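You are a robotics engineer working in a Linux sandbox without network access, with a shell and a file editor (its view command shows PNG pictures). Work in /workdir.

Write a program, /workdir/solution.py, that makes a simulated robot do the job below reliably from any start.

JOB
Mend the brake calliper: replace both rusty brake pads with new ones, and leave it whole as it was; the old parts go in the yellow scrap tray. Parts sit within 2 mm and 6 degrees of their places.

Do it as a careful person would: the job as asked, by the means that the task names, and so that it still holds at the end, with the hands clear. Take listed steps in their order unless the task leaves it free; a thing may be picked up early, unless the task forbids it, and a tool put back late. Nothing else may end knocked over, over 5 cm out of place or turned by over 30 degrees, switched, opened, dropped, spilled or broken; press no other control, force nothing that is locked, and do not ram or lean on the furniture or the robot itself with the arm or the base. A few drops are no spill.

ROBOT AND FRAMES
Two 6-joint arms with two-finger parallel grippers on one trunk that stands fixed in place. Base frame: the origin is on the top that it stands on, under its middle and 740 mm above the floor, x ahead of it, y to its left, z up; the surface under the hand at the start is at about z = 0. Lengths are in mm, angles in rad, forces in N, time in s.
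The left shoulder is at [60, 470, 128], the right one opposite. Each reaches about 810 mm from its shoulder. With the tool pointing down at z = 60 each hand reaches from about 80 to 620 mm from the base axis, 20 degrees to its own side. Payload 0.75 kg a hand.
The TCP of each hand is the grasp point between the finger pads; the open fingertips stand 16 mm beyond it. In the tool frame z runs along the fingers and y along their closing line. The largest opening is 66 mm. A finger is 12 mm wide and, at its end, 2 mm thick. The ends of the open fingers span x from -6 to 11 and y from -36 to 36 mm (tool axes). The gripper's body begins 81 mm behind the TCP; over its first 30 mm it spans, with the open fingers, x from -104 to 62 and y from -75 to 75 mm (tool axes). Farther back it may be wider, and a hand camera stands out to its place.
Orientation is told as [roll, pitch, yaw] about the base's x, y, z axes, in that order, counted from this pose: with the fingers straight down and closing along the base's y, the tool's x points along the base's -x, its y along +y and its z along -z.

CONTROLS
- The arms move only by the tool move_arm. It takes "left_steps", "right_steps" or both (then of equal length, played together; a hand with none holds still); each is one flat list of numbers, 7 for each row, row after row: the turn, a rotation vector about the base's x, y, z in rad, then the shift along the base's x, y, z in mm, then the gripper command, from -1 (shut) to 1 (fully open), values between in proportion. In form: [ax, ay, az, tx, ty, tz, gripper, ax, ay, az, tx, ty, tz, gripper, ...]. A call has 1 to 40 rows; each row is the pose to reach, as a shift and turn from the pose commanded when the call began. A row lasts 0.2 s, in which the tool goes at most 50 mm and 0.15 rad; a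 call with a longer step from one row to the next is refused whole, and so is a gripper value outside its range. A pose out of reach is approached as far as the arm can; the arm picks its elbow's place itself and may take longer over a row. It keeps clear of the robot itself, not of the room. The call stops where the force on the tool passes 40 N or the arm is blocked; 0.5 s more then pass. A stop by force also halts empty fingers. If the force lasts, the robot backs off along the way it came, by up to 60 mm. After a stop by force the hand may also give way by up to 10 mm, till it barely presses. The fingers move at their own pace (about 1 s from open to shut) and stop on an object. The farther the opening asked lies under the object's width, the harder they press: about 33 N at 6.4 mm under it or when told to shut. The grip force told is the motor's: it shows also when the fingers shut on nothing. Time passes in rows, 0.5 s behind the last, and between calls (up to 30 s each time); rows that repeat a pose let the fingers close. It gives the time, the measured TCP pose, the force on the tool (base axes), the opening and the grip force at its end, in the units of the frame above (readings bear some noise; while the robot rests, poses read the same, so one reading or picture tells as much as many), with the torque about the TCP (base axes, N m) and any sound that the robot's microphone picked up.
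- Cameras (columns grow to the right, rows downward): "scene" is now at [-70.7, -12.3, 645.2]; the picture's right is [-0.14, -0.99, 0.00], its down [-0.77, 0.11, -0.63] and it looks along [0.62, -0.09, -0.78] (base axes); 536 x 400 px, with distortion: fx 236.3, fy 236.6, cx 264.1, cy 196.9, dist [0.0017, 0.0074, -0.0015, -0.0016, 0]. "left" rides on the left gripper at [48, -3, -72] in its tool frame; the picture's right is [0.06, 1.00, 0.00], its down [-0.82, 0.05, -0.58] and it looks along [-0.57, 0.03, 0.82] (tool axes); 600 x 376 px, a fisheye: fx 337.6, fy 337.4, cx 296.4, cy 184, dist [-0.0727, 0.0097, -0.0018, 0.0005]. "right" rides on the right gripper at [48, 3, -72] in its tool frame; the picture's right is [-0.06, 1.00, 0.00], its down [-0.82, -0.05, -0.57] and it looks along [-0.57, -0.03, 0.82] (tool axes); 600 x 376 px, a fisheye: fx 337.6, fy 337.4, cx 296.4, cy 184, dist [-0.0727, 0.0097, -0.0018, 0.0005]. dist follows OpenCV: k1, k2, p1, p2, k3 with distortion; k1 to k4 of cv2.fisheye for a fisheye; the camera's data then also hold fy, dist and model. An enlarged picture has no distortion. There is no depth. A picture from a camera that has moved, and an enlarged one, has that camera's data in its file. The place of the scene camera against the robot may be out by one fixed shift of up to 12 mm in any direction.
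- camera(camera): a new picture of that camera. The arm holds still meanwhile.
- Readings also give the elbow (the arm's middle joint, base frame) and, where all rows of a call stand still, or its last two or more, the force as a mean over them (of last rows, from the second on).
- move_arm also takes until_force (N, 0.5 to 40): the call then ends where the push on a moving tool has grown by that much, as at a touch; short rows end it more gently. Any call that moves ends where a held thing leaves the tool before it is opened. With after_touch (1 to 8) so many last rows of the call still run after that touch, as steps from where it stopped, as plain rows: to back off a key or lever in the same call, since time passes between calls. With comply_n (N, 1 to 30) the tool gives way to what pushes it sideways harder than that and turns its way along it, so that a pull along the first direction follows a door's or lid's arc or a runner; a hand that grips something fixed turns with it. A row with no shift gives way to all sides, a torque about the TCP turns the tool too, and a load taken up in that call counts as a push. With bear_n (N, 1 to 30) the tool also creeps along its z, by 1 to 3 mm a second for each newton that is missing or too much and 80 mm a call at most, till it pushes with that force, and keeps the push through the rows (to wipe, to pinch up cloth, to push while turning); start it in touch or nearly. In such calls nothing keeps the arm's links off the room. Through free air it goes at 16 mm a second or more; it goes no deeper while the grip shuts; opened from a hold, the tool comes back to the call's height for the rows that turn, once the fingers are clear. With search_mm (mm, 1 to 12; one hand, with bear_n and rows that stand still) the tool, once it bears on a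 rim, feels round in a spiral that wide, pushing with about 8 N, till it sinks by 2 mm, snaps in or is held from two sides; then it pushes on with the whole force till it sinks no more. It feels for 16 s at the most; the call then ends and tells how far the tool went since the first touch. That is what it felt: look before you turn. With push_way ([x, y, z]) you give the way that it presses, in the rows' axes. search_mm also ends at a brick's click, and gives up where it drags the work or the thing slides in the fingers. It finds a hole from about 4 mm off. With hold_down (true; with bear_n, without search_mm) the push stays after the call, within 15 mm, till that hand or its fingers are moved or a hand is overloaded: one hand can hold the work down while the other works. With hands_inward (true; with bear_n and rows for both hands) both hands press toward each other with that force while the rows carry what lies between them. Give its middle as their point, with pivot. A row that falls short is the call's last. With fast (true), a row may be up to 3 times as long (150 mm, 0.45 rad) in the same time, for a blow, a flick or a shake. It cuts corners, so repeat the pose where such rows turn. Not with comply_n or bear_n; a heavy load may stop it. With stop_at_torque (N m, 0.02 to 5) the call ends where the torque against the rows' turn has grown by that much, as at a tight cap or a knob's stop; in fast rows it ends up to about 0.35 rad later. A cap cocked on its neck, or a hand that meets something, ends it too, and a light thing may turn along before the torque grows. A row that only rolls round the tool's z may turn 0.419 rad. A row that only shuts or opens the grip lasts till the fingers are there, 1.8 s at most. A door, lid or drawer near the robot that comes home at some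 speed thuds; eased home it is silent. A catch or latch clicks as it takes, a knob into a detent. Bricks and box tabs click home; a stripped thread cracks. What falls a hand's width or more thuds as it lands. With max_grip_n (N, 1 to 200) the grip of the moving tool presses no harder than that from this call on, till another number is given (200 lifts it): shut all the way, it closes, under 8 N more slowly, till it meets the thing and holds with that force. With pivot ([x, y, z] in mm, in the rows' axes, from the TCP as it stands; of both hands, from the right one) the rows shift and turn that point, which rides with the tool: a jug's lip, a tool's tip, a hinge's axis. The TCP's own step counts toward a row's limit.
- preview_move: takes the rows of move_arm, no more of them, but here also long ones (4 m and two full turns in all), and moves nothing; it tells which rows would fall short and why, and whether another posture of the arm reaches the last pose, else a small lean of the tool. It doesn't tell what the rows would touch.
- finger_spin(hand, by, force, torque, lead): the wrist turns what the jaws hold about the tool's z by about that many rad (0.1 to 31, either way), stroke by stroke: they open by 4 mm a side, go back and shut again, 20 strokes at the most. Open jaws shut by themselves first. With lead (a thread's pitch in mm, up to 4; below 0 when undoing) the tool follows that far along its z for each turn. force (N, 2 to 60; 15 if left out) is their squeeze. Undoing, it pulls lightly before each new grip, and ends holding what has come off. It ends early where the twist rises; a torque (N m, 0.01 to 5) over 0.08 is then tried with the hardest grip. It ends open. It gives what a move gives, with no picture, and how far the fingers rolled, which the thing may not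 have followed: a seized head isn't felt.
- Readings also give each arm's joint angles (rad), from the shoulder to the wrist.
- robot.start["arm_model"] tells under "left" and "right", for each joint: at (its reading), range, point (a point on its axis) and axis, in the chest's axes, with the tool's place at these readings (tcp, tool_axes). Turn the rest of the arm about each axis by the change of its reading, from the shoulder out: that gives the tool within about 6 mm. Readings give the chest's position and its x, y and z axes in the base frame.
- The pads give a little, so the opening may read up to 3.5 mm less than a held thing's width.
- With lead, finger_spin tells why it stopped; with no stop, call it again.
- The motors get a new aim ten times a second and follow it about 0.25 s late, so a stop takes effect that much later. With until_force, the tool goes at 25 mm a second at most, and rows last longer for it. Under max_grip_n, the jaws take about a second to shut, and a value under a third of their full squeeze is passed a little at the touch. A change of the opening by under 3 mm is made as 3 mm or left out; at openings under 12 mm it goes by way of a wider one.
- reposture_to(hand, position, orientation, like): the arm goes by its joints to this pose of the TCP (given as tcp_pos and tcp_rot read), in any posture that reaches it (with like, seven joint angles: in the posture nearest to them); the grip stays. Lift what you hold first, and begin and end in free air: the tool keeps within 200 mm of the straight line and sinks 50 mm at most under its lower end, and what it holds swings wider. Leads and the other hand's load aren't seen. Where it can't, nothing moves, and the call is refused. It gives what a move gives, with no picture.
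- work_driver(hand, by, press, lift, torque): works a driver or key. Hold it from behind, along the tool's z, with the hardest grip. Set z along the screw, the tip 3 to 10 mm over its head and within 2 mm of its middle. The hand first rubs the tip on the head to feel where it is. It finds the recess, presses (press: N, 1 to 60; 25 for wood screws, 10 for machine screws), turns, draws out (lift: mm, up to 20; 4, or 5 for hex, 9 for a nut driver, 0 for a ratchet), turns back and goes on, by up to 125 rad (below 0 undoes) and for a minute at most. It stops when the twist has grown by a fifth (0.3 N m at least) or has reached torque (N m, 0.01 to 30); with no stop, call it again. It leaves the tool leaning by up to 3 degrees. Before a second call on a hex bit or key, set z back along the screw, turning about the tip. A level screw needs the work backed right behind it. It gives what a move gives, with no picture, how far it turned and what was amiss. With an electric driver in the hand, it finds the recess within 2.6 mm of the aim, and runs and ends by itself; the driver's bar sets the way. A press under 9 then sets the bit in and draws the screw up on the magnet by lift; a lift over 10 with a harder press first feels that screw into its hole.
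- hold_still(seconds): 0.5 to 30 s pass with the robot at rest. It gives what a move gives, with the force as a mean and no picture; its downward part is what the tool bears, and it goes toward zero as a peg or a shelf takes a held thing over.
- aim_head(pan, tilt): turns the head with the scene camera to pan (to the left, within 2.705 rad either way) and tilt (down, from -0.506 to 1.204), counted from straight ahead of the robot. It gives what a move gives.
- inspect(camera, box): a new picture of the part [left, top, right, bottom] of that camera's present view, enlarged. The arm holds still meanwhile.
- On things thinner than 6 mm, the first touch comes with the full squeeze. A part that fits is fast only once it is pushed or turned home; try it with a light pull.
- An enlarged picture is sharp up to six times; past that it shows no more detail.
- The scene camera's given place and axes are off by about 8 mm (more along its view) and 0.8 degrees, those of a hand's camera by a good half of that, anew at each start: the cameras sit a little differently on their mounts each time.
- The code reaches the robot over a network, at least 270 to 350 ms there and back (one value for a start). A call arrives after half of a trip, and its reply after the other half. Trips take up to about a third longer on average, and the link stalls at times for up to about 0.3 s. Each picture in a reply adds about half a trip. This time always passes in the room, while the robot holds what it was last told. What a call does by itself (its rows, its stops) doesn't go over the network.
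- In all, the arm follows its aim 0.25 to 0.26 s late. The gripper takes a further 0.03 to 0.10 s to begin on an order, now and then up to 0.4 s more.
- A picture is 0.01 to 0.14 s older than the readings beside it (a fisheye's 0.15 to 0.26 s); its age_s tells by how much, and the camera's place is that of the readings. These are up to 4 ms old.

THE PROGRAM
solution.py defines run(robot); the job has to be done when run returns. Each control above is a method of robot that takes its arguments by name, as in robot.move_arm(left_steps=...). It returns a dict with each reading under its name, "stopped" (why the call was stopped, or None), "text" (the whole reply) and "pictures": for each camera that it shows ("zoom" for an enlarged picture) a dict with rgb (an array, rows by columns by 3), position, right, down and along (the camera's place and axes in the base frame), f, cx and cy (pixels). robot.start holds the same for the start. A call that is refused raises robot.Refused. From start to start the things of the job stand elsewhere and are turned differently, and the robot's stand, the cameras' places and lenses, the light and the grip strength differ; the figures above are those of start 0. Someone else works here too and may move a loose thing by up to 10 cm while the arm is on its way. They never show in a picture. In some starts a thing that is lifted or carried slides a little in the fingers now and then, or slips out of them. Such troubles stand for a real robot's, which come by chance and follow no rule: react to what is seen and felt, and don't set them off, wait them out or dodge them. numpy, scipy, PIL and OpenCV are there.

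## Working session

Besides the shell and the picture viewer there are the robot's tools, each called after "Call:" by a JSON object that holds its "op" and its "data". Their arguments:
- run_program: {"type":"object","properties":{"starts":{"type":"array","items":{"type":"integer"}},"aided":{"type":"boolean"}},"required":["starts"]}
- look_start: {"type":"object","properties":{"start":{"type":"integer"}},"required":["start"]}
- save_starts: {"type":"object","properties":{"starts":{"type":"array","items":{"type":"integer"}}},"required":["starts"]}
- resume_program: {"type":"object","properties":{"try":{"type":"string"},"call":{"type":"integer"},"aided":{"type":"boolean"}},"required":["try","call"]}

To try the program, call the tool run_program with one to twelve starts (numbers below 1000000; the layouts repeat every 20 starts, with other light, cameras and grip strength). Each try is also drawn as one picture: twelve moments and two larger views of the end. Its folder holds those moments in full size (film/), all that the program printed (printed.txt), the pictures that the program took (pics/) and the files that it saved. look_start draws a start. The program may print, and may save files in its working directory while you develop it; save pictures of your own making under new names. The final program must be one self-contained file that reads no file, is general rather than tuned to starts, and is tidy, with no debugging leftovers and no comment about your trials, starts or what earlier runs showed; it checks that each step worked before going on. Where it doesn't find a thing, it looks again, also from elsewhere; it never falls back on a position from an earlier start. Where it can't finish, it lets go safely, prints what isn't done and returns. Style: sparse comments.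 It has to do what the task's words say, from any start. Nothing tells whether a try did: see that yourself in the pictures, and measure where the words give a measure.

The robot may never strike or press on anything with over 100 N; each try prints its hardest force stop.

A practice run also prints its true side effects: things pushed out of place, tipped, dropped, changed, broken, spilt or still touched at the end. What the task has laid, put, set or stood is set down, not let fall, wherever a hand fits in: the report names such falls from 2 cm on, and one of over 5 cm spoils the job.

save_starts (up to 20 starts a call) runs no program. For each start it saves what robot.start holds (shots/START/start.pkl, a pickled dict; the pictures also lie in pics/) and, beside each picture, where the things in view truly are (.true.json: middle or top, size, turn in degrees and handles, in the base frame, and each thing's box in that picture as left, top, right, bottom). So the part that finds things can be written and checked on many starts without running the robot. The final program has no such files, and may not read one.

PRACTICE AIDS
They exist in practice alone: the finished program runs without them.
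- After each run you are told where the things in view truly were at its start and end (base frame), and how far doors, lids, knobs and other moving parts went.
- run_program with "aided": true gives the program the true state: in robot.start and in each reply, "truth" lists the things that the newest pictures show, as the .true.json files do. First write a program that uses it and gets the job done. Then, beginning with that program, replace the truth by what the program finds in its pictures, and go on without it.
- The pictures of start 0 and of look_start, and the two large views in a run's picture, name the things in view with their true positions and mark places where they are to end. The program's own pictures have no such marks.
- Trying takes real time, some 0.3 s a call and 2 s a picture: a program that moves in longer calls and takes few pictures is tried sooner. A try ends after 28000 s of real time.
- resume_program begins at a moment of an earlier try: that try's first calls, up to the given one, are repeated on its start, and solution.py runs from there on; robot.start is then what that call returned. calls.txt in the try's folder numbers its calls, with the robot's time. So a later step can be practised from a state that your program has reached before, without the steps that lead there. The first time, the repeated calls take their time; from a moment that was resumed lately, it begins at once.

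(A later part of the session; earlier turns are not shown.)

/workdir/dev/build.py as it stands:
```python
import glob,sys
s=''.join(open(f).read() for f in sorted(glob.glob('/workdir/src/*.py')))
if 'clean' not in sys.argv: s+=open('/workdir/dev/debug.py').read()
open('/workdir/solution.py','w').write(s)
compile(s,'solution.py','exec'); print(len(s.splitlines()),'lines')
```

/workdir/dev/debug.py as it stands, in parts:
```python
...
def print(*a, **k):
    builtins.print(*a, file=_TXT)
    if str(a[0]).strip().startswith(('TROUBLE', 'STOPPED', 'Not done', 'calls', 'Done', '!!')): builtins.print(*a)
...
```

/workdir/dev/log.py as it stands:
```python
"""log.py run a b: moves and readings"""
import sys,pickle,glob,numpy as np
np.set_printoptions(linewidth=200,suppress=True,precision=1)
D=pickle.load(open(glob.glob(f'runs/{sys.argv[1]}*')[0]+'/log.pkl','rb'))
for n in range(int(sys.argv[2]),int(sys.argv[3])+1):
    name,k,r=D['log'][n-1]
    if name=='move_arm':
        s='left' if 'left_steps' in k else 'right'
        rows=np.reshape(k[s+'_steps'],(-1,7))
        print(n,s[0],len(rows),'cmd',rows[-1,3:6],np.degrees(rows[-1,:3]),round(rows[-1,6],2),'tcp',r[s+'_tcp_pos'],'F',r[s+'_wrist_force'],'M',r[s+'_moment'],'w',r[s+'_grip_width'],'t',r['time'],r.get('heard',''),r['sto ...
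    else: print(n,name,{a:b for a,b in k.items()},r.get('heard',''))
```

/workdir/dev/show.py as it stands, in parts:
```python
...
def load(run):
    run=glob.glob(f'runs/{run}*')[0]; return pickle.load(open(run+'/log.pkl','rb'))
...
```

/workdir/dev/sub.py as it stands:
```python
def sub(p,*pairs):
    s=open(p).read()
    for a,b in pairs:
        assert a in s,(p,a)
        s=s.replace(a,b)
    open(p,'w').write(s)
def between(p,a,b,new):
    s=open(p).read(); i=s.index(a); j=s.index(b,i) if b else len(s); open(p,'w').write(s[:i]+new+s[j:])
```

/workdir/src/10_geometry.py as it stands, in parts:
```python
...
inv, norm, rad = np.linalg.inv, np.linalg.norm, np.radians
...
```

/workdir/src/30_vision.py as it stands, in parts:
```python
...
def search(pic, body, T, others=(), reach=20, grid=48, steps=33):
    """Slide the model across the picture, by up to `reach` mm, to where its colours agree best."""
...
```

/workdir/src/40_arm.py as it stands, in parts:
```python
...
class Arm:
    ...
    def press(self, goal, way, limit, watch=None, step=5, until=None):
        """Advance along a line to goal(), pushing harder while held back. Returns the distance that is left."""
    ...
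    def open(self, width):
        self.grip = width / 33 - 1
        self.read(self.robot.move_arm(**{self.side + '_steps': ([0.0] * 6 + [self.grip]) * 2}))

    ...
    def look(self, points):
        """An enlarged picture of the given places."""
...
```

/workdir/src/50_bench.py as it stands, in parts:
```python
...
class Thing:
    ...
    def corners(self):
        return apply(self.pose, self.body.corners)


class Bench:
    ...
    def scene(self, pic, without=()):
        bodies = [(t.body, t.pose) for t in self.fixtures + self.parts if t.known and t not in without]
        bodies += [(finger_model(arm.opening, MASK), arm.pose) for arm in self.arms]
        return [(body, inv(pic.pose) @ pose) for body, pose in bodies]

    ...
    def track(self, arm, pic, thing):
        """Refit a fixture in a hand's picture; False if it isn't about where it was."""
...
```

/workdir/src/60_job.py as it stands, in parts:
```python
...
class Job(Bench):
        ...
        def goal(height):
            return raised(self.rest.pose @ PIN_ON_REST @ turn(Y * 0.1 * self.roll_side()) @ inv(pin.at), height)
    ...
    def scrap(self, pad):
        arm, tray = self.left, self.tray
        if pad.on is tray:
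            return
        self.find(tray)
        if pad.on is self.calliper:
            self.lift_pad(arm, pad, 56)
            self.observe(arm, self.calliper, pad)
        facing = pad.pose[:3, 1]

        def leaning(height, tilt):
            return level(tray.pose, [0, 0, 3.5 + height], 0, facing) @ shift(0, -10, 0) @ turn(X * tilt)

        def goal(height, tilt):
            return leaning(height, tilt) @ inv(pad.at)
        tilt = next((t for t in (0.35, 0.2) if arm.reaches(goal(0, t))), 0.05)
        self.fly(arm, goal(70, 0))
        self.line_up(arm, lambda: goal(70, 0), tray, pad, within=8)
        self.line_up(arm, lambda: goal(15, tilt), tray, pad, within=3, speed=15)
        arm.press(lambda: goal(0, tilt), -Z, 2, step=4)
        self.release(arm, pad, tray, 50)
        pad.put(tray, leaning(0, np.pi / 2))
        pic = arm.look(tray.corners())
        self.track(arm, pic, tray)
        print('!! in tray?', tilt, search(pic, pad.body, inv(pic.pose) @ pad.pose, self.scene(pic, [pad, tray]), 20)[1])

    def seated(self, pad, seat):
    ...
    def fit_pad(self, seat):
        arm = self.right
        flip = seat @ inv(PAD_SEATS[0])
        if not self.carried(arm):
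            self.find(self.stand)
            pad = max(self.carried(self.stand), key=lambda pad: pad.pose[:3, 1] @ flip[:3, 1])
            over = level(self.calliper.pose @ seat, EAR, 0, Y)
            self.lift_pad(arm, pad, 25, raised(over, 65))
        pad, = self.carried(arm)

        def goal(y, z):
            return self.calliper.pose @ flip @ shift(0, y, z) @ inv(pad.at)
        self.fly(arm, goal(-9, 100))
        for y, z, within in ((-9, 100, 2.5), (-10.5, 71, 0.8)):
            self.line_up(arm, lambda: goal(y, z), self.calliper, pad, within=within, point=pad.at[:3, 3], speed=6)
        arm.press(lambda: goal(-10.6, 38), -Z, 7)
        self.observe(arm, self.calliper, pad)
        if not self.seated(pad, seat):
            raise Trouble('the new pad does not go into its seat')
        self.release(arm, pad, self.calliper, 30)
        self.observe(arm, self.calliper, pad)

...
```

Call:
{"op": "run_program", "data": {"starts": [22,31]}}

```text
start 22: the program ran to its end; ended at 398 s after 289 calls; force stops 0; side effects: none; picture: runs/013_start22/film.png
truly, at the start (base frame, mm): new brake pad middle [316.0, -162.0, 31.0], turned 108.0 degrees; new brake pad middle [331.0, -207.0, 31.0], turned -72.0 degrees; pad pin middle [295.0, 23.0, 81.0], turned -90.0 degrees; rusty brake pad middle [295.0, 36.0, 66.0], turned 90.0 degrees; rusty brake pad middle [295.0, 24.0, 66.0], turned -90.0 degrees; yellow scrap tray top [275.0, 250.0, 4.0], turned -90.0 degrees; pin rest middle [225.0, -156.0, 7.0], turned -90.0 degrees; pad stand middle [324.0, -185.0, 10.0], turned -72.0 degrees; scrap tray middle [275.0, 250.0, 14.0], turned -90.0 degrees; leaflet middle [555.0, -116.0, 133.0], turned -85.0 degrees
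truly, at the end (base frame, mm): new brake pad middle [295.0, 36.0, 65.0], turned 90.0 degrees; new brake pad middle [295.0, 24.0, 66.0], turned -90.0 degrees; pad pin middle [295.0, 23.0, 81.0], turned -10.0 degrees; rusty brake pad middle [275.0, 273.0, 8.0], turned 90.0 degrees; rusty brake pad middle [275.0, 200.0, 8.0], turned 93.0 degrees; yellow scrap tray top [275.0, 250.0, 4.0], turned -90.0 degrees; roller weight middle [247.0, -516.0, 16.0], turned 0.0 degrees; roller weight middle [304.0, -516.0, 16.0], turned -180.0 degrees; roller weight middle [247.0, -560.0, 16.0], turned 0.0 degrees; roller weight middle [304.0, -560.0, 16.0], turned -180.0 degrees; roller board middle [275.0, -560.0, 4.0], turned -90.0 degrees; slide guide middle [374.0, -500.0, 9.0], turned 0.0 degrees; scrap tray middle [275.0, 250.0, 14.0], turned -90.0 degrees; roller weight middle [247.0, -604.0, 16.0], turned 0.0 degrees; slide guide middle [374.0, -550.0, 9.0], turned 0.0 degrees; roller weight middle [304.0, -604.0, 16.0], turned -180.0 degrees
!! in tray? 0.35 0.1501696955602931
!! in tray? 0.35 0.4923181390240068
calls 289 pictures 94

start 31: the program ran to its end; ended at 478 s after 357 calls; force stops 0; side effects: none; picture: runs/013_start31/film.png
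truly, at the start (base frame, mm): new brake pad middle [367.0, -190.0, 31.0], turned 98.0 degrees; new brake pad middle [374.0, -238.0, 31.0], turned -82.0 degrees; pad pin middle [345.0, 23.0, 81.0], turned -90.0 degrees; rusty brake pad middle [345.0, 36.0, 66.0], turned 90.0 degrees; rusty brake pad middle [345.0, 24.0, 66.0], turned -90.0 degrees; yellow scrap tray top [325.0, 250.0, 4.0], turned -90.0 degrees; pin rest middle [275.0, -156.0, 7.0], turned -90.0 degrees; pad stand middle [371.0, -214.0, 10.0], turned -82.0 degrees; scrap tray middle [325.0, 250.0, 14.0], turned -90.0 degrees; leaflet middle [568.0, -98.0, 133.0], turned -89.0 degrees; roller weight middle [296.0, -516.0, 16.0], turned 0.0 degrees; roller weight middle [354.0, -516.0, 16.0], turned -180.0 degrees; slide guide middle [423.0, -500.0, 9.0], turned 0.0 degrees; roller weight middle [296.0, -560.0, 16.0], turned 0.0 degrees
truly, at the end (base frame, mm): new brake pad middle [345.0, 36.0, 66.0], turned 90.0 degrees; new brake pad middle [344.0, 24.0, 66.0], turned -90.0 degrees; pad pin middle [345.0, 23.0, 81.0], turned 32.0 degrees; rusty brake pad middle [323.0, 281.0, 8.0], turned 90.0 degrees; rusty brake pad middle [324.0, 211.0, 8.0], turned 22.0 degrees; yellow scrap tray top [325.0, 250.0, 4.0], turned -90.0 degrees; roller weight middle [296.0, -516.0, 16.0], turned 0.0 degrees; roller weight middle [296.0, -560.0, 16.0], turned 0.0 degrees; roller weight middle [354.0, -516.0, 16.0], turned -180.0 degrees; roller board middle [325.0, -560.0, 4.0], turned -90.0 degrees; roller weight middle [354.0, -560.0, 16.0], turned -180.0 degrees; roller weight middle [296.0, -604.0, 16.0], turned 0.0 degrees; scrap tray middle [325.0, 250.0, 14.0], turned -90.0 degrees; slide guide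 middle [423.0, -500.0, 9.0], turned 0.0 degrees; roller weight middle [354.0, -604.0, 16.0], turned -180.0 degrees; slide guide middle [423.0, -550.0, 9.0], turned 0.0 degrees
!! in tray? 0.35 0.23963563617959704
!! in tray? 0.35 0.5453505308020657
   TROUBLE 228 the new pad does not go into its seat 0.56 0.57 0.80
   TROUBLE 262 the new pad does not go into its seat 0.55 0.54 0.77
calls 357 pictures 100
```

```bash
cd /workdir && awk '$1>205 && $1<300 || /TROUBLE|==/' runs/013_start31/log.txt | cut -c1-150 | sed -n '5,75p'; grep -B3 "in tray" runs/013_start*/log.txt | cut -c1-150
```

```text
== fit_pad 191
     206 push [0. 0. 0.] went [-1.2 -0.1  5.4] err [-1.2 -0.1 -4.6] F [ 0.  -0.5 -5.1] w 19.5
     207 push [0.  0.  3.7] went [ 1.8  0.7 10.9] err [0.6 0.6 0.9] F [ 1.5  0.2 -5.4] w 19.5
     208 push [0. 0. 3.] went [-1.   0.1  8.8] err [-0.5  0.7 -1.2] F [-0.4 -0.7 -5.3] w 19.5
     209 push [0. 0. 0.] went [ 0.2 -0.   0.2] err [ 0.2 -0.   0.2] F [ 0.8  1.3 -2.6] w 19.5
 215 r calliper True 0.60 tip [  1.4  -5.3 136.3] F [ 7.9 15.6  1.2] w 19.5
   215 new pad 0.89 at [ 1.8 -7.5 98.8] [ 0.3 -0.2 -0.2] in hand [  0.1 -11.  -35.9] [-13.3   0.2  -0.1]
 219 r calliper True 0.58 0.57 tip [  0.2  -8.3 107.9] F [ 1.4  3.5 -0.5] w 19.5
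   219 new pad 0.65 at [  0.4 -10.5  70.3] [-0.1  0.   0.1] in hand [  0.  -10.8 -36.1] [-13.5   0.2   0. ]
     220 push [-0. -0. -0.] went [-1.  -1.8 -7.2] err [-0.6 -1.5 -2.2] F [ 8.3 13.3  1.1] w 19.5
     221 push [-0. -0. -0.] went [-0.9  0.9 -1.2] err [-1.5 -0.6  3.8] F [4.  7.9 2.7] w 19.5
     222 push [-0.  -0.  -3.1] went [ 0.7  0.  -3.6] err [-0.7 -0.5  1.4] F [2.3 4.9 2.1] w 19.5
     223 push [-0.  -0.  -4.2] went [-0.1 -0.4 -3.9] err [-0.9 -0.9  1.1] F [0.5 2.5 1.8] w 19.5
     224 push [-0.  -0.  -5.1] went [ 0.3 -0.3 -5.1] err [-0.6 -1.2 -0.1] F [0.8 3.1 2. ] w 19.5
     225 push [-0. -0. -5.] went [-0.2 -0.1 -3.1] err [-0.8 -1.3  1.9] F [0.1 2.9 3.3] w 19.5
     226 push [-0.  -0.  -6.5] went [ 0.1 -0.2 -3.9] err [-0.7 -1.5  1.1] F [-2.3 -3.7  5.5] w 19.5
     227 push [0. 0. 0.] went [ 0.   0.1 -0.3] err [ 0.   0.1 -0.3] F [ 0.8  2.3 -1.5] w 19.5
 228 r calliper True 0.56 0.57 tip [-1.2 -9.7 79.6] F [ 0.8  2.3 -1.5] w 19.5
   228 new pad 0.80 at [ -0.6 -10.3  42.7] [ 2.7 -0.4 -0. ] in hand [  0.4  -9.4 -35.6] [-11.2  -0.1   0.2]
   TROUBLE 228 the new pad does not go into its seat 0.56 0.57 0.80
== recover 228
== fit_pad 231
 235 r calliper True 0.64 tip [ -0.5  -6.6 137.2] F [-3.5 -6.2 -1.7] w 19.5
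   235 new pad 0.75 at [ 0.1 -8.4 99.9] [ 0.5 -0.3 -0. ] in hand [  0.6  -8.9 -36.4] [-10.5  -0.2   0.1]
 245 r calliper True 0.58 0.58 tip [ -0.6  -8.1 107.2] F [ 9.1 16.   1.2] w 19.5
   245 new pad 0.71 at [-0.2 -9.8 69.9] [ 0.1 -0.2  0. ] in hand [  0.5  -8.6 -36.3] [-10.7  -0.3   0.1]
 251 r calliper True 0.58 0.58 tip [  0.4  -8.8 109.2] F [2.1 3.7 0.6] w 19.5
   251 new pad 0.68 at [  0.6 -10.7  71.6] [0.2 0.2 0. ] in hand [  0.4  -9.  -36.6] [-10.7  -0.1   0.2]
     252 push [-0. -0. -0.] went [ 1.5 -0.7 -4.4] err [ 2.2 -0.8  0.6] F [ 7.5 10.5  1.6] w 19.5
     253 push [-0.  -0.  -0.5] went [-0.5  0.1 -5. ] err [ 1.7 -0.6 -0. ] F [ 3.3  4.9 -0.4] w 19.5
     254 push [-0.  -0.  -0.4] went [-1.2  0.8 -4. ] err [0.5 0.2 1. ] F [ 6.2 11.   1.1] w 19.5
     255 push [-0.  -0.  -1.3] went [-0.8 -0.5 -6.1] err [-0.3 -0.4 -1.1] F [3.5 7.  1.3] w 19.5
     256 push [-0.  -0.  -0.4] went [-0.2 -0.  -5.2] err [-0.5 -0.4 -0.2] F [4.1 8.1 1.3] w 19.5
     257 push [-0.  -0.  -0.2] went [ 0.5  0.5 -0.4] err [-0.1  0.1  4.6] F [2.5 3.9 2.9] w 19.5
     258 push [-0.  -0.  -3.9] went [-0.4 -0.4 -4.5] err [-0.5 -0.3  0.5] F [1.3 3.9 3. ] w 19.5
     259 push [-0.  -0.  -4.3] went [ 0.2 -0.3 -2.1] err [-0.2 -0.6  2.9] F [4.2 8.3 9.3] w 19.5
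     260 push [-0.  -0.  -6.6] went [0.3 0.3 0.1] err [ 0.  -0.3  5.1] F [-0.6 -1.4  6.9] w 19.5
     261 push [0. 0. 0.] went [-0.2  0.3  2.1] err [-0.2  0.3  2.1] F [-4.4 -9.  -2.4] w 19.5
 262 r calliper True 0.55 0.54 tip [-0.7 -8.5 79.2] F [-4.4 -9.  -2.4] w 19.5
   262 new pad 0.77 at [ -0.5 -10.9  42.6] [-0.1  0.   0.1] in hand [  0.2  -9.4 -35.5] [-11.1   0.    0.1]
   TROUBLE 262 the new pad does not go into its seat 0.55 0.54 0.77
== recover 262
== fit_pad 265
 267 r calliper True 0.63 tip [  1.1  -6.9 138.4] F [ -8.  -13.4  -5.5] w 19.5
   267 new pad 0.86 at [  1.5  -8.7 101.3] [ 0.2 -0.1 -0.6] in hand [  0.3  -8.9 -36.1] [-10.9   0.    0. ]
 276 r calliper True 0.58 0.58 tip [ -0.2  -8.6 109.3] F [1.9 3.  0.5] w 19.5
   276 new pad 0.70 at [  0.3 -10.1  71.9] [-0.  0. -0.] in hand [  0.5  -8.7 -36.4] [-11.1   0.1   0. ]
     277 push [-0. -0. -0.] went [-0.6 -1.2 -5.1] err [-0.2 -0.7 -0.1] F [ 7.4 15.4  0.1] w 19.5
     278 push [-0. -0. -0.] went [ 0.  -0.1 -3.8] err [-0.2 -0.7  1.2] F [ 6.8 12.6  1.7] w 19.5
     279 push [-0. -0. -1.] went [-0.1 -0.1 -6.7] err [-0.3 -0.9 -1.7] F [ 6.3 11.8  0.3] w 19.5
     280 push [-0. -0. -0.] went [ 0.3 -0.1 -3.7] err [ 0.  -1.   1.3] F [3.2 4.6 1.6] w 19.5
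     281 push [-0. -0. -1.] went [ 0.5  0.6 -0.4] err [ 0.5 -0.3  4.6] F [2.6 3.  2.1] w 19.5
     282 push [-0.  -0.  -4.7] went [-0.9 -0.5 -3.6] err [-0.4 -0.9  1.4] F [-1.1 -2.6  0.2] w 19.5
     283 push [-0.  -0.  -5.8] went [-0.1  0.2 -4.3] err [-0.5 -0.6  0.7] F [ 0.2 -0.8  1.7] w 19.5
     284 push [-0.  -0.  -6.3] went [ 0.1 -0.2 -3.5] err [-0.4 -0.8  1.5] F [ 0.  -1.8  1.9] w 19.5
     285 push [0. 0. 0.] went [-0.1  0.1 -0.8] err [-0.1  0.1 -0.8] F [ 7.3 11.6  3. ] w 19.5
 286 r calliper True 0.59 0.59 tip [-1.  -9.6 77.3] F [ 7.3 11.6  3. ] w 19.5
   286 new pad 0.79 at [ -0.7 -10.3  40.4] [ 2.4 -0.1  0.1] in hand [  0.2  -8.1 -36. ] [-9.2 -0.   0.4]
 289 r calliper True 0.60 tip [ -2.7 -11.3 108.2] F [-0.1 -0.5 -3.9] w 31.7
   289 new pad 0.83 at [ -0.7 -10.2  39.6] [-0.7 -0.   0. ]
== fit_pin 289
 292 r pin rest True 0.47 0.62 tip [  1.5 -27.6  63.4] F [2.6 1.3 3.9] w 24.6
   293 pad pin 0.96 0.88 0.96 at [  2.6 -13.6  17.4] [-0.1 30.  -0.1]
 297 r pin rest True 0.82 tip [  1.4 -25.5  36. ] F [-2.2 -2.7 -1.5] w 24.6
   298 pad pin 0.94 0.94 0.94 at [  2.4 -14.5  18.5] [-0.7 30.1 -0.1]
runs/013_start22/log.txt-     111 push [-0. -0. -0.] went [ 0.4 -1.7 -1. ] err [ 0.7 -1.2  3. ] F [ 0.1  3.8 13.8] w 19.4
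runs/013_start22/log.txt-     112 push [0. 0. 0.] went [ 0.  -0.3 -0. ] err [ 0.  -0.3 -0. ] F [1.2 0.2 5.3] w 19.4
runs/013_start22/log.txt- 115 l scrap tray True 0.52 0.53 tip [-0.2 24.4 92.6] F [ 0.   0.2 -4.6] w 31.3
runs/013_start22/log.txt:!! in tray? 0.35 0.1501696955602931
--
runs/013_start22/log.txt-     140 push [-0.  -0.  -1.7] went [-0.2 -0.1 -0.3] err [0.5 0.2 3.7] F [-2.2  0.3 10. ] w 19.4
runs/013_start22/log.txt-     141 push [0. 0. 0.] went [-0.1  0.4  0. ] err [-0.1  0.4  0. ] F [-2.5  2.7  2.3] w 19.4
runs/013_start22/log.txt- 144 l scrap tray True 0.64 tip [  1.2 -21.3  91.1] F [-1.2  0.4 -3.8] w 31.7
runs/013_start22/log.txt:!! in tray? 0.35 0.4923181390240068
--
runs/013_start31/log.txt-     103 push [-0.  -0.  -0.7] went [ 0.2 -0.8 -0.6] err [-2.4 -2.   3.4] F [-7.3  7.2 16.5] w 19.7
runs/013_start31/log.txt-     104 push [0. 0. 0.] went [ 0.5 -0.7 -0. ] err [ 0.5 -0.7 -0. ] F [-1.5  0.1  3.5] w 19.7
runs/013_start31/log.txt- 107 l scrap tray True 0.99 tip [-2.2 17.3 91.1] F [-0.5  1.4 -5. ] w 31.7
runs/013_start31/log.txt:!! in tray? 0.35 0.23963563617959704
--
runs/013_start31/log.txt-     142 push [-0.  -0.  -0.6] went [ 0.4 -1.7 -0.9] err [-0.2 -3.1  3.1] F [-1.1 -1.5  8.6] w 19.5
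runs/013_start31/log.txt-     143 push [0. 0. 0.] went [ 0.1 -0.  -0.1] err [ 0.1 -0.  -0.1] F [-2.5  4.   3.8] w 19.5
runs/013_start31/log.txt- 146 l scrap tray True 0.99 tip [  0.5 -24.5  92.4] F [-0.6  0.  -3.9] w 31.7
runs/013_start31/log.txt:!! in tray? 0.35 0.5453505308020657
```

```bash
cd /workdir && python3 - <<'E'
import sys; sys.path.insert(0,'dev')
from sub import *
p='src/60_job.py'
sub(p,("arm.press(lambda: goal(-10.6, 38), -Z, 7)","arm.press(lambda: goal(-10.6, 38.5), -Z, 11)"),("3.5 + height]","5.5 + height]"),
("""        pic = arm.look(tray.corners())
        self.track(arm, pic, tray)
        print('!! in tray?', tilt, search(pic, pad.body, inv(pic.pose) @ pad.pose, self.scene(pic, [pad, tray]), 20)[1])
""",""))
E
python3 dev/build.py
```

```text
1101 lines
```

Call:
{"op": "run_program", "data": {"starts": [41,44,46,47,53,54,55,57,58,59]}}

```text
start 41: the program ran to its end; ended at 418 s after 318 calls; force stops 0; side effects: none; picture: runs/014_start41/film.png
truly, at the start (base frame, mm): new brake pad middle [355.0, -171.0, 31.0], turned 92.0 degrees; new brake pad middle [357.0, -219.0, 31.0], turned -88.0 degrees; pad pin middle [295.0, -27.0, 81.0], turned -90.0 degrees; rusty brake pad middle [295.0, -14.0, 66.0], turned 90.0 degrees; rusty brake pad middle [295.0, -26.0, 66.0], turned -90.0 degrees; yellow scrap tray top [275.0, 200.0, 4.0], turned -90.0 degrees; pad stand middle [356.0, -195.0, 10.0], turned -88.0 degrees; pin rest middle [225.0, -206.0, 7.0], turned -90.0 degrees; scrap tray middle [275.0, 200.0, 14.0], turned -90.0 degrees; leaflet middle [548.0, -105.0, 133.0], turned -85.0 degrees
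truly, at the end (base frame, mm): new brake pad middle [296.0, -14.0, 65.0], turned 90.0 degrees; new brake pad middle [294.0, -26.0, 66.0], turned -90.0 degrees; pad pin middle [295.0, -27.0, 81.0], turned 1.0 degrees; rusty brake pad middle [274.0, 230.0, 8.0], turned 76.0 degrees; rusty brake pad middle [274.0, 159.0, 8.0], turned 48.0 degrees; yellow scrap tray top [275.0, 200.0, 4.0], turned -90.0 degrees; roller weight middle [247.0, -566.0, 16.0], turned 0.0 degrees; roller weight middle [304.0, -566.0, 16.0], turned -180.0 degrees; roller weight middle [247.0, -610.0, 16.0], turned 0.0 degrees; slide guide middle [374.0, -550.0, 9.0], turned 0.0 degrees; roller weight middle [304.0, -610.0, 16.0], turned -180.0 degrees; roller board middle [275.0, -610.0, 4.0], turned -90.0 degrees; pin rest middle [229.0, -205.0, 7.0], turned -89.0 degrees; slide guide middle [374.0, -600.0, 9.0], turned 0.0 degrees; roller weight middle [247.0, -654.0, 16.0], turned 0.0 degrees; scrap tray middle [275.0, 200.0, 14.0], turned -90.0 degrees
calls 318 pictures 99

start 44: the program ran to its end; ended at 436 s after 315 calls; force stops 0; side effects: none; picture: runs/014_start44/film.png
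truly, at the start (base frame, mm): new brake pad middle [296.0, -165.0, 31.0], turned 53.0 degrees; new brake pad middle [268.0, -203.0, 31.0], turned -127.0 degrees; pad pin middle [245.0, 23.0, 81.0], turned -90.0 degrees; rusty brake pad middle [245.0, 36.0, 66.0], turned 90.0 degrees; rusty brake pad middle [245.0, 24.0, 66.0], turned -90.0 degrees; yellow scrap tray top [225.0, 250.0, 4.0], turned -90.0 degrees; leaflet middle [501.0, -139.0, 133.0], turned -82.0 degrees; pad stand middle [282.0, -184.0, 10.0], turned -127.0 degrees; scrap tray middle [225.0, 250.0, 14.0], turned -90.0 degrees; pin rest middle [175.0, -156.0, 7.0], turned -90.0 degrees; slide guide middle [323.0, -500.0, 9.0], turned 0.0 degrees
truly, at the end (base frame, mm): new brake pad middle [245.0, 36.0, 65.0], turned 90.0 degrees; new brake pad middle [245.0, 24.0, 66.0], turned -90.0 degrees; pad pin middle [245.0, 22.0, 81.0], turned 32.0 degrees; rusty brake pad middle [223.0, 277.0, 8.0], turned 74.0 degrees; rusty brake pad middle [225.0, 214.0, 8.0], turned -102.0 degrees; yellow scrap tray top [225.0, 250.0, 4.0], turned -90.0 degrees; roller weight middle [254.0, -516.0, 16.0], turned -180.0 degrees; roller weight middle [196.0, -516.0, 16.0], turned 0.0 degrees; slide guide middle [323.0, -500.0, 9.0], turned 0.0 degrees; roller weight middle [254.0, -560.0, 16.0], turned -180.0 degrees; roller weight middle [196.0, -560.0, 16.0], turned 0.0 degrees; roller board middle [225.0, -560.0, 4.0], turned -90.0 degrees; scrap tray middle [225.0, 250.0, 14.0], turned -90.0 degrees; slide guide middle [323.0, -550.0, 9.0], turned 0.0 degrees; roller weight middle [254.0, -604.0, 16.0], turned -180.0 degrees; roller weight middle [196.0, -604.0, 16.0], turned 0.0 degrees
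calls 315 pictures 102

start 46: the program ran to its end; ended at 428 s after 327 calls; force stops 0; side effects: none; picture: runs/014_start46/film.png
truly, at the start (base frame, mm): new brake pad middle [338.0, -129.0, 31.0], turned 69.0 degrees; new brake pad middle [321.0, -174.0, 31.0], turned -111.0 degrees; pad pin middle [295.0, 23.0, 81.0], turned -90.0 degrees; rusty brake pad middle [295.0, 36.0, 66.0], turned 90.0 degrees; rusty brake pad middle [295.0, 24.0, 66.0], turned -90.0 degrees; yellow scrap tray top [275.0, 250.0, 4.0], turned -90.0 degrees; pad stand middle [330.0, -151.0, 10.0], turned -111.0 degrees; leaflet middle [525.0, -85.0, 133.0], turned -91.0 degrees; scrap tray middle [275.0, 250.0, 14.0], turned -90.0 degrees; pin rest middle [225.0, -156.0, 7.0], turned -90.0 degrees
truly, at the end (base frame, mm): new brake pad middle [295.0, 36.0, 65.0], turned 90.0 degrees; new brake pad middle [294.0, 24.0, 66.0], turned -90.0 degrees; pad pin middle [295.0, 23.0, 81.0], turned 3.0 degrees; rusty brake pad middle [276.0, 278.0, 8.0], turned 96.0 degrees; rusty brake pad middle [275.0, 217.0, 8.0], turned -151.0 degrees; yellow scrap tray top [275.0, 250.0, 4.0], turned -90.0 degrees; roller weight middle [247.0, -516.0, 16.0], turned 0.0 degrees; roller weight middle [304.0, -516.0, 16.0], turned -180.0 degrees; roller weight middle [247.0, -560.0, 16.0], turned 0.0 degrees; roller weight middle [304.0, -560.0, 16.0], turned -180.0 degrees; roller board middle [275.0, -560.0, 4.0], turned -90.0 degrees; slide guide middle [374.0, -500.0, 9.0], turned 0.0 degrees; roller weight middle [247.0, -604.0, 16.0], turned 0.0 degrees; scrap tray middle [275.0, 250.0, 14.0], turned -90.0 degrees; roller weight middle [304.0, -604.0, 16.0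], turned -180.0 degrees; slide guide middle [374.0, -550.0, 9.0], turned 0.0 degrees
calls 327 pictures 99

start 47: the program ran to its end; ended at 437 s after 329 calls; force stops 0; side effects: none; picture: runs/014_start47/film.png
truly, at the start (base frame, mm): new brake pad middle [330.0, -221.0, 31.0], turned 93.0 degrees; new brake pad middle [333.0, -268.0, 31.0], turned -87.0 degrees; pad pin middle [295.0, -27.0, 81.0], turned -90.0 degrees; rusty brake pad middle [295.0, -14.0, 66.0], turned 90.0 degrees; rusty brake pad middle [295.0, -26.0, 66.0], turned -90.0 degrees; yellow scrap tray top [275.0, 200.0, 4.0], turned -90.0 degrees; pad stand middle [332.0, -244.0, 10.0], turned -87.0 degrees; pin rest middle [225.0, -206.0, 7.0], turned -90.0 degrees; scrap tray middle [275.0, 200.0, 14.0], turned -90.0 degrees; leaflet middle [533.0, -109.0, 133.0], turned -96.0 degrees; slide guide middle [373.0, -550.0, 9.0], turned 0.0 degrees; roller weight middle [304.0, -566.0, 16.0], turned -180.0 degrees; roller weight middle [246.0, -566.0, 16.0], turned 0.0 degrees; slide guide middle [373.0, -600.0, 9.0], turned 0.0 degrees; roller weight middle [304.0, -610.0, 16.0], turned -180.0 degrees; roller weight middle [246.0, -610.0, 16.0], turned 0.0 degrees
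truly, at the end (base frame, mm): new brake pad middle [295.0, -14.0, 65.0], turned 90.0 degrees; new brake pad middle [295.0, -26.0, 66.0], turned -90.0 degrees; pad pin middle [295.0, -28.0, 81.0], turned -6.0 degrees; rusty brake pad middle [275.0, 233.0, 8.0], turned 92.0 degrees; rusty brake pad middle [275.0, 165.0, 8.0], turned -109.0 degrees; yellow scrap tray top [275.0, 200.0, 4.0], turned -90.0 degrees; roller weight middle [246.0, -566.0, 16.0], turned 0.0 degrees; roller weight middle [304.0, -566.0, 16.0], turned -180.0 degrees; roller weight middle [246.0, -610.0, 16.0], turned 0.0 degrees; slide guide middle [373.0, -550.0, 9.0], turned 0.0 degrees; roller weight middle [304.0, -610.0, 16.0], turned -180.0 degrees; roller board middle [275.0, -610.0, 4.0], turned -90.0 degrees; pad stand middle [331.0, -246.0, 10.0], turned -87.0 degrees; scrap tray middle [275.0, 200.0, 14.0], turned -90.0 degrees; slide guide middle [373.0, -600.0, 9.0], turned 0.0 degrees; roller weight middle [246.0, -654.0, 16.0], turned 0.0 degrees
   TROUBLE 233 the new pad does not go into its seat 0.58 0.58 0.77
calls 329 pictures 99

start 53: the program ran to its end; ended at 416 s after 303 calls; force stops 0; side effects: none; picture: runs/014_start53/film.png
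truly, at the start (base frame, mm): new brake pad middle [287.0, -156.0, 31.0], turned 113.0 degrees; new brake pad middle [305.0, -200.0, 31.0], turned -67.0 degrees; pad pin middle [245.0, -27.0, 81.0], turned -90.0 degrees; rusty brake pad middle [245.0, -14.0, 66.0], turned 90.0 degrees; rusty brake pad middle [245.0, -26.0, 66.0], turned -90.0 degrees; yellow scrap tray top [225.0, 200.0, 4.0], turned -90.0 degrees; pad stand middle [296.0, -178.0, 10.0], turned -67.0 degrees; leaflet middle [501.0, -195.0, 133.0], turned -84.0 degrees; scrap tray middle [225.0, 200.0, 14.0], turned -90.0 degrees; pin rest middle [175.0, -206.0, 7.0], turned -90.0 degrees
truly, at the end (base frame, mm): new brake pad middle [245.0, -14.0, 65.0], turned 90.0 degrees; new brake pad middle [245.0, -26.0, 66.0], turned -90.0 degrees; pad pin middle [245.0, -27.0, 81.0], turned 6.0 degrees; rusty brake pad middle [226.0, 221.0, 8.0], turned 98.0 degrees; rusty brake pad middle [227.0, 152.0, 8.0], turned 104.0 degrees; yellow scrap tray top [225.0, 200.0, 4.0], turned -90.0 degrees; roller weight middle [254.0, -566.0, 16.0], turned -180.0 degrees; roller weight middle [196.0, -566.0, 16.0], turned 0.0 degrees; slide guide middle [323.0, -550.0, 9.0], turned 0.0 degrees; roller weight middle [254.0, -610.0, 16.0], turned -180.0 degrees; roller weight middle [196.0, -610.0, 16.0], turned 0.0 degrees; roller board middle [225.0, -610.0, 4.0], turned -90.0 degrees; slide guide middle [323.0, -600.0, 9.0], turned 0.0 degrees; scrap tray middle [225.0, 200.0, 14.0], turned -90.0 degrees; pin rest middle [175.0, -206.0, 7.0], turned -90.0 degrees; pad stand middle [296.0, -176.0, 10.0], turned -67.0 degrees
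calls 303 pictures 93

start 54: the program ran to its end; ended at 469 s after 350 calls; force stops 0; side effects: none; picture: runs/014_start54/film.png
truly, at the start (base frame, mm): new brake pad middle [286.0, -48.0, 31.0], turned 102.0 degrees; new brake pad middle [296.0, -95.0, 31.0], turned -78.0 degrees; pad pin middle [245.0, 73.0, 81.0], turned -90.0 degrees; rusty brake pad middle [245.0, 86.0, 66.0], turned 90.0 degrees; rusty brake pad middle [245.0, 74.0, 66.0], turned -90.0 degrees; yellow scrap tray top [225.0, 300.0, 4.0], turned -90.0 degrees; leaflet middle [464.0, -40.0, 133.0], turned -95.0 degrees; pad stand middle [291.0, -71.0, 10.0], turned -78.0 degrees; pin rest middle [175.0, -106.0, 7.0], turned -90.0 degrees; scrap tray middle [225.0, 300.0, 14.0], turned -90.0 degrees
truly, at the end (base frame, mm): new brake pad middle [244.0, 86.0, 65.0], turned 90.0 degrees; new brake pad middle [245.0, 74.0, 66.0], turned -90.0 degrees; pad pin middle [245.0, 73.0, 81.0], turned -169.0 degrees; rusty brake pad middle [226.0, 330.0, 8.0], turned 116.0 degrees; rusty brake pad middle [227.0, 265.0, 8.0], turned -164.0 degrees; yellow scrap tray top [225.0, 300.0, 4.0], turned -90.0 degrees; roller weight middle [254.0, -466.0, 16.0], turned -180.0 degrees; roller weight middle [196.0, -466.0, 16.0], turned 0.0 degrees; roller weight middle [254.0, -510.0, 16.0], turned -180.0 degrees; roller weight middle [196.0, -510.0, 16.0], turned 0.0 degrees; slide guide middle [323.0, -450.0, 9.0], turned 0.0 degrees; scrap tray middle [225.0, 300.0, 14.0], turned -90.0 degrees; roller board middle [225.0, -510.0, 4.0], turned -90.0 degrees; slide guide middle [323.0, -500.0, 9.0], turned 0.0 degrees; roller weight middle [254.0, -554.0, 16.0],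 turned -180.0 degrees; roller weight middle [196.0, -554.0, 16.0], turned 0.0 degrees
calls 350 pictures 106

start 55: the program ran to its end; ended at 491 s after 373 calls; force stops 0; side effects: none; picture: runs/014_start55/film.png
truly, at the start (base frame, mm): new brake pad middle [309.0, -131.0, 31.0], turned 129.0 degrees; new brake pad middle [339.0, -168.0, 31.0], turned -51.0 degrees; pad pin middle [245.0, 73.0, 81.0], turned -90.0 degrees; rusty brake pad middle [245.0, 86.0, 66.0], turned 90.0 degrees; rusty brake pad middle [245.0, 74.0, 66.0], turned -90.0 degrees; yellow scrap tray top [225.0, 300.0, 4.0], turned -90.0 degrees; leaflet middle [506.0, -68.0, 133.0], turned -94.0 degrees; pad stand middle [324.0, -149.0, 10.0], turned -51.0 degrees; scrap tray middle [225.0, 300.0, 14.0], turned -90.0 degrees; pin rest middle [175.0, -106.0, 7.0], turned -90.0 degrees; slide guide middle [323.0, -450.0, 9.0], turned 0.0 degrees
truly, at the end (base frame, mm): new brake pad middle [245.0, 86.0, 66.0], turned 90.0 degrees; new brake pad middle [244.0, 74.0, 66.0], turned -90.0 degrees; pad pin middle [245.0, 72.0, 81.0], turned -28.0 degrees; rusty brake pad middle [225.0, 327.0, 8.0], turned 102.0 degrees; rusty brake pad middle [228.0, 259.0, 8.0], turned 129.0 degrees; yellow scrap tray top [225.0, 300.0, 4.0], turned -90.0 degrees; roller weight middle [254.0, -466.0, 16.0], turned -180.0 degrees; roller weight middle [196.0, -466.0, 16.0], turned 0.0 degrees; roller weight middle [254.0, -510.0, 16.0], turned -180.0 degrees; roller weight middle [196.0, -510.0, 16.0], turned 0.0 degrees; slide guide middle [323.0, -450.0, 9.0], turned 0.0 degrees; roller board middle [225.0, -510.0, 4.0], turned -90.0 degrees; scrap tray middle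 [225.0, 300.0, 14.0], turned -90.0 degrees; slide guide middle [323.0, -500.0, 9.0], turned 0.0 degrees; roller weight middle [254.0, -554.0, 16.0], turned -180.0 degrees; roller weight middle [196.0, -554.0, 16.0], turned 0.0 degrees
calls 373 pictures 103

start 57: the program ran to its end; ended at 245 s after 181 calls; force stops 0; side effects: none; picture: runs/014_start57/film.png
truly, at the start (base frame, mm): new brake pad middle [310.0, -196.0, 31.0], turned 114.0 degrees; new brake pad middle [329.0, -239.0, 31.0], turned -66.0 degrees; pad pin middle [295.0, 23.0, 81.0], turned -90.0 degrees; rusty brake pad middle [295.0, 36.0, 66.0], turned 90.0 degrees; rusty brake pad middle [295.0, 24.0, 66.0], turned -90.0 degrees; yellow scrap tray top [275.0, 250.0, 4.0], turned -90.0 degrees; pad stand middle [319.0, -218.0, 10.0], turned -66.0 degrees; pin rest middle [225.0, -156.0, 7.0], turned -90.0 degrees; leaflet middle [549.0, -134.0, 133.0], turned -95.0 degrees; scrap tray middle [275.0, 250.0, 14.0], turned -90.0 degrees; slide guide middle [373.0, -500.0, 9.0], turned 0.0 degrees; roller weight middle [304.0, -516.0, 16.0], turned -180.0 degrees; roller weight middle [246.0, -516.0, 16.0], turned 0.0 degrees; roller weight middle [304.0, -560.0, 16.0], turned -180.0 degrees; slide guide middle [373.0, -550.0, 9.0], turned 0.0 degrees; roller weight middle [246.0, -560.0, 16.0], turned 0.0 degrees
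truly, at the end (base frame, mm): new brake pad middle [331.0, -205.0, 24.0], turned -20.0 degrees; new brake pad middle [327.0, -239.0, 31.0], turned -66.0 degrees; pad pin middle [227.0, -151.0, 16.0], turned 180.0 degrees; rusty brake pad middle [276.0, 280.0, 8.0], turned 87.0 degrees; rusty brake pad middle [274.0, 214.0, 8.0], turned -124.0 degrees; yellow scrap tray top [275.0, 250.0, 4.0], turned -90.0 degrees; pad stand middle [319.0, -217.0, 10.0], turned -66.0 degrees; pin rest middle [226.0, -154.0, 7.0], turned -90.0 degrees; leaflet middle [549.0, -134.0, 133.0], turned -95.0 degrees; scrap tray middle [275.0, 250.0, 14.0], turned -90.0 degrees; slide guide middle [373.0, -500.0, 9.0], turned 0.0 degrees; roller weight middle [304.0, -516.0, 16.0], turned -180.0 degrees; roller weight middle [246.0, -516.0, 16.0], turned 0.0 degrees; spring bolt middle [245.0, 735.0, 15.0], turned -90.0 degrees; spring bolt middle [285.0, 735.0, 15.0], turned -90.0 degrees; bolt block middle [265.0, 735.0, 8.0], turned -90.0 degrees
   STOPPED 179 move_arm stopped in row 4 (right hand): the held thing left the tool; the commanded pose is now the measured one
   TROUBLE 179 stopped in row 4 (right hand): the held thing left the tool; the commanded pose is now the measured one 
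   TROUBLE 181 the new pad was dropped 
Not done: the new pad was dropped
calls 181 pictures 59

start 58: the program ran to its end; ended at 392 s after 295 calls; force stops 0; side effects: none; picture: runs/014_start58/film.png
truly, at the start (base frame, mm): new brake pad middle [258.0, -184.0, 31.0], turned 90.0 degrees; new brake pad middle [258.0, -231.0, 31.0], turned -90.0 degrees; pad pin middle [195.0, -77.0, 81.0], turned -90.0 degrees; rusty brake pad middle [195.0, -64.0, 66.0], turned 90.0 degrees; rusty brake pad middle [195.0, -76.0, 66.0], turned -90.0 degrees; yellow scrap tray top [175.0, 150.0, 4.0], turned -90.0 degrees; leaflet middle [466.0, -258.0, 133.0], turned -90.0 degrees; spring bolt middle [225.0, 635.0, 15.0], turned -90.0 degrees; slide guide middle [273.0, -600.0, 9.0], turned 0.0 degrees; spring bolt middle [185.0, 635.0, 15.0], turned -90.0 degrees; pad stand middle [258.0, -207.0, 10.0], turned -90.0 degrees; bolt block middle [165.0, 635.0, 8.0], turned -90.0 degrees; spring bolt middle [145.0, 635.0, 15.0], turned -90.0 degrees; slide guide middle [273.0, -650.0, 9.0], turned 0.0 degrees; steel plate middle [260.0, 745.0, 13.0], turned -90.0 degrees; roller weight middle [204.0, -616.0, 16.0], turned -180.0 degrees
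truly, at the end (base frame, mm): new brake pad middle [195.0, -64.0, 66.0], turned 90.0 degrees; new brake pad middle [194.0, -76.0, 66.0], turned -90.0 degrees; pad pin middle [195.0, -77.0, 81.0], turned 80.0 degrees; rusty brake pad middle [175.0, 171.0, 8.0], turned 94.0 degrees; rusty brake pad middle [176.0, 97.0, 8.0], turned 98.0 degrees; yellow scrap tray top [175.0, 150.0, 4.0], turned -90.0 degrees; slide guide middle [273.0, -600.0, 9.0], turned 0.0 degrees; roller weight middle [204.0, -616.0, 16.0], turned -180.0 degrees; roller weight middle [146.0, -616.0, 16.0], turned 0.0 degrees; pin rest middle [125.0, -254.0, 7.0], turned -90.0 degrees; spring bolt middle [225.0, 635.0, 15.0], turned -90.0 degrees; spring bolt middle [185.0, 635.0, 15.0], turned -90.0 degrees; pad stand middle [258.0, -209.0, 10.0], turned -89.0 degrees; spring bolt middle [145.0, 635.0, 15.0], turned -90.0 degrees; leaflet middle [466.0, -258.0, 133.0], turned -90.0 degrees; slide guide middle [273.0, -650.0, 9.0], turned 0.0 degrees
calls 295 pictures 96

start 59: the program ran to its end; ended at 405 s after 315 calls; force stops 0; side effects: none; picture: runs/014_start59/film.png
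truly, at the start (base frame, mm): new brake pad middle [323.0, -155.0, 31.0], turned 85.0 degrees; new brake pad middle [319.0, -202.0, 31.0], turned -95.0 degrees; pad pin middle [295.0, 23.0, 81.0], turned -90.0 degrees; rusty brake pad middle [295.0, 36.0, 66.0], turned 90.0 degrees; rusty brake pad middle [295.0, 24.0, 66.0], turned -90.0 degrees; yellow scrap tray top [275.0, 250.0, 4.0], turned -90.0 degrees; pad stand middle [321.0, -179.0, 10.0], turned -95.0 degrees; leaflet middle [548.0, -138.0, 133.0], turned -81.0 degrees; pin rest middle [225.0, -156.0, 7.0], turned -90.0 degrees; scrap tray middle [275.0, 250.0, 14.0], turned -90.0 degrees; slide guide middle [374.0, -500.0, 9.0], turned 0.0 degrees
truly, at the end (base frame, mm): new brake pad middle [295.0, 36.0, 65.0], turned 90.0 degrees; new brake pad middle [296.0, 24.0, 66.0], turned -90.0 degrees; pad pin middle [295.0, 23.0, 81.0], turned 63.0 degrees; rusty brake pad middle [276.0, 281.0, 8.0], turned 110.0 degrees; rusty brake pad middle [276.0, 213.0, 8.0], turned -175.0 degrees; yellow scrap tray top [275.0, 250.0, 4.0], turned -90.0 degrees; roller weight middle [247.0, -516.0, 16.0], turned 0.0 degrees; roller weight middle [304.0, -516.0, 16.0], turned -180.0 degrees; roller weight middle [247.0, -560.0, 16.0], turned 0.0 degrees; roller weight middle [304.0, -560.0, 16.0], turned -180.0 degrees; roller board middle [275.0, -560.0, 4.0], turned -90.0 degrees; slide guide middle [374.0, -500.0, 9.0], turned 0.0 degrees; scrap tray middle [275.0, 250.0, 14.0], turned -90.0 degrees; roller weight middle [247.0, -604.0, 16.0], turned 0.0 degrees; slide guide middle [374.0, -550.0, 9.0], turned 0.0 degrees; roller weight middle [304.0, -604.0, 16.0], turned -180.0 degrees
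calls 315 pictures 100
```

```bash
cd /workdir && tail -20 runs/014_start57/log.txt | cut -c1-170; python3 dev/log.py 014_start57 171 181; python3 dev/show.py 014_start57 3 0.7 172,174,174r; python3 - <<'E'
import pickle
D=pickle.load(open('/workdir/runs/014_start57/log.pkl','rb'))
print(D['log'][178][2]['text'][:300])
E
```

```text
 157 r pad stand True 0.77 tip [-1.  26.1 90.2] F [5.8 5.5 0.4] w 32.8
   157 new pad 0.81 at [-0.3 29.1  5.4] [  -1.8    3.1 -179.8]
 162 r pad stand True 0.86 tip [ 0.7 23.9 63. ] F [ 2.9  1.3 -1.7] w 32.8
   162 new pad 0.93 at [-0.3 29.3  5.4] [  -1.9    3.2 -179.7]
 165 r pad stand True 0.91 tip [-0.5 26.  63.2] F [-0.1 -0.3 -3.9] w 32.8
   165 new pad 0.93 at [-0.3 29.2  5.5] [  -1.9    3.3 -179.7]
 172 r pad stand True 0.88 tip [ 0.4 25.6 41.6] F [3.7 2.8 0.4] w 32.8
   172 new pad 0.92 at [-0.2 29.4  5.5] [  -2.     3.3 -179.6]
 174 r pad stand True 0.86 tip [ 0.  24.6 42. ] F [ 0.8  1.8 -0.6] w 19.6
   174 new pad 0.91 at [-0.7 29.6  6. ] [  -1.6    3.9 -179.8] in hand [ -0.9  -1.5 -36.3] [  -2.1  -12.2 -179.2]
     175 push [0. 0. 0.] went [0.8 0.5 8.5] err [ 0.8  0.5 -1.5] F [ 0.6 -0.5 -5.5] w 19.6
     176 push [0.  0.  1.2] went [-0.2  0.9  9.3] err [ 0.7  1.4 -0.7] F [-0.3 -0.2 -6. ] w 19.6
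     177 push [0.  0.  1.7] went [ 0.1  0.8 10.7] err [0.7 2.1 0.7] F [-0.3  0.8 -5.1] w 19.6
     178 push [0. 0. 0.] went [0.5 0.6 0.1] err [0.5 0.6 0.1] F [-0.3  1.  -2.1] w 19.6
   STOPPED 179 move_arm stopped in row 4 (right hand): the held thing left the tool; the commanded pose is now the measured one
   TROUBLE 179 stopped in row 4 (right hand): the held thing left the tool; the commanded pose is now the measured one 
== recover 179
   TROUBLE 181 the new pad was dropped 
Not done: the new pad was dropped
calls 181 pictures 59
171 r 1 cmd [-1.6 -0.7 -0.8] [-0.2  0.1  0. ] 0.0 tcp [308.4, -194.0, 60.8] F [3.7, 2.8, 0.4] M [-0.11, -0.01, 0.08] w 32.8 t 228.8  
172 inspect {'camera': 'right', 'box': [142, 0, 444, 302]} 
173 r 2 cmd [0. 0. 0.] [0. 0. 0.] -1.0 tcp [308.2, -194.6, 60.6] F [0.8, 1.8, -0.6] M [0.0, -0.09, -0.07] w 19.6 t 231.1  
174 inspect {'camera': 'right', 'box': [141, 0, 440, 299]} 
175 r 6 cmd [ 3.1  3.3 15.6] [ 0.8 -0.7  0.1] -1.0 tcp [308.9, -194.0, 69.2] F [0.6, -0.5, -5.5] M [0.06, -0.07, 0.02] w 19.6 t 233.8  
176 r 6 cmd [-0.6  1.   9.8] [ 0.2 -0.1  0.2] -1.0 tcp [308.5, -193.1, 78.6] F [-0.3, -0.2, -6.0] M [0.07, -0.06, 0.03] w 19.6 t 235.9  
177 r 6 cmd [-0.2  0.2 10. ] [ 0.1 -0.   0.1] -1.0 tcp [308.4, -192.3, 89.4] F [-0.3, 0.8, -5.1] M [0.04, -0.02, -0.07] w 19.6 t 237.9  
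178 r 1 cmd [-1.2  0.3 -2.7] [-0.   0.5  0.2] -1.0 tcp [308.9, -191.8, 89.5] F [-0.3, 1.0, -2.1] M [0.01, -0.08, -0.05] w 19.6 t 238.9  
179 r 12 cmd [-15.9 229.4  60.6] [ -4.7   1.1 -22.4] -1.0 tcp [308.3, -182.8, 158.9] F [-0.1, -0.1, -0.3] M [-0.05, -0.08, -0.02] w 0.0 t 240.9  stopped in row 4 (right hand): the held thing left the tool; the commanded pose is now the measured one
180 hold_still {'seconds': 1} 
181 hold_still {'seconds': 1} 
time: 240.9
left_tcp_pos: [234.6, 429.2, 217.8]
left_tcp_rot: [0.019, 0.049, -1.527]
left_wrist_force: [-2.6, -1.5, -0.2]
left_moment: [0.05, -0.11, 0.08]
left_grip_width: 31.6
left_grip_force: 0.1
left_joint angles: [0.288, -0.604, 0.0, 2.145, -0.052, 1.597, -1.243]
left_elbow: [-55.9, 504.0, 409.1
```

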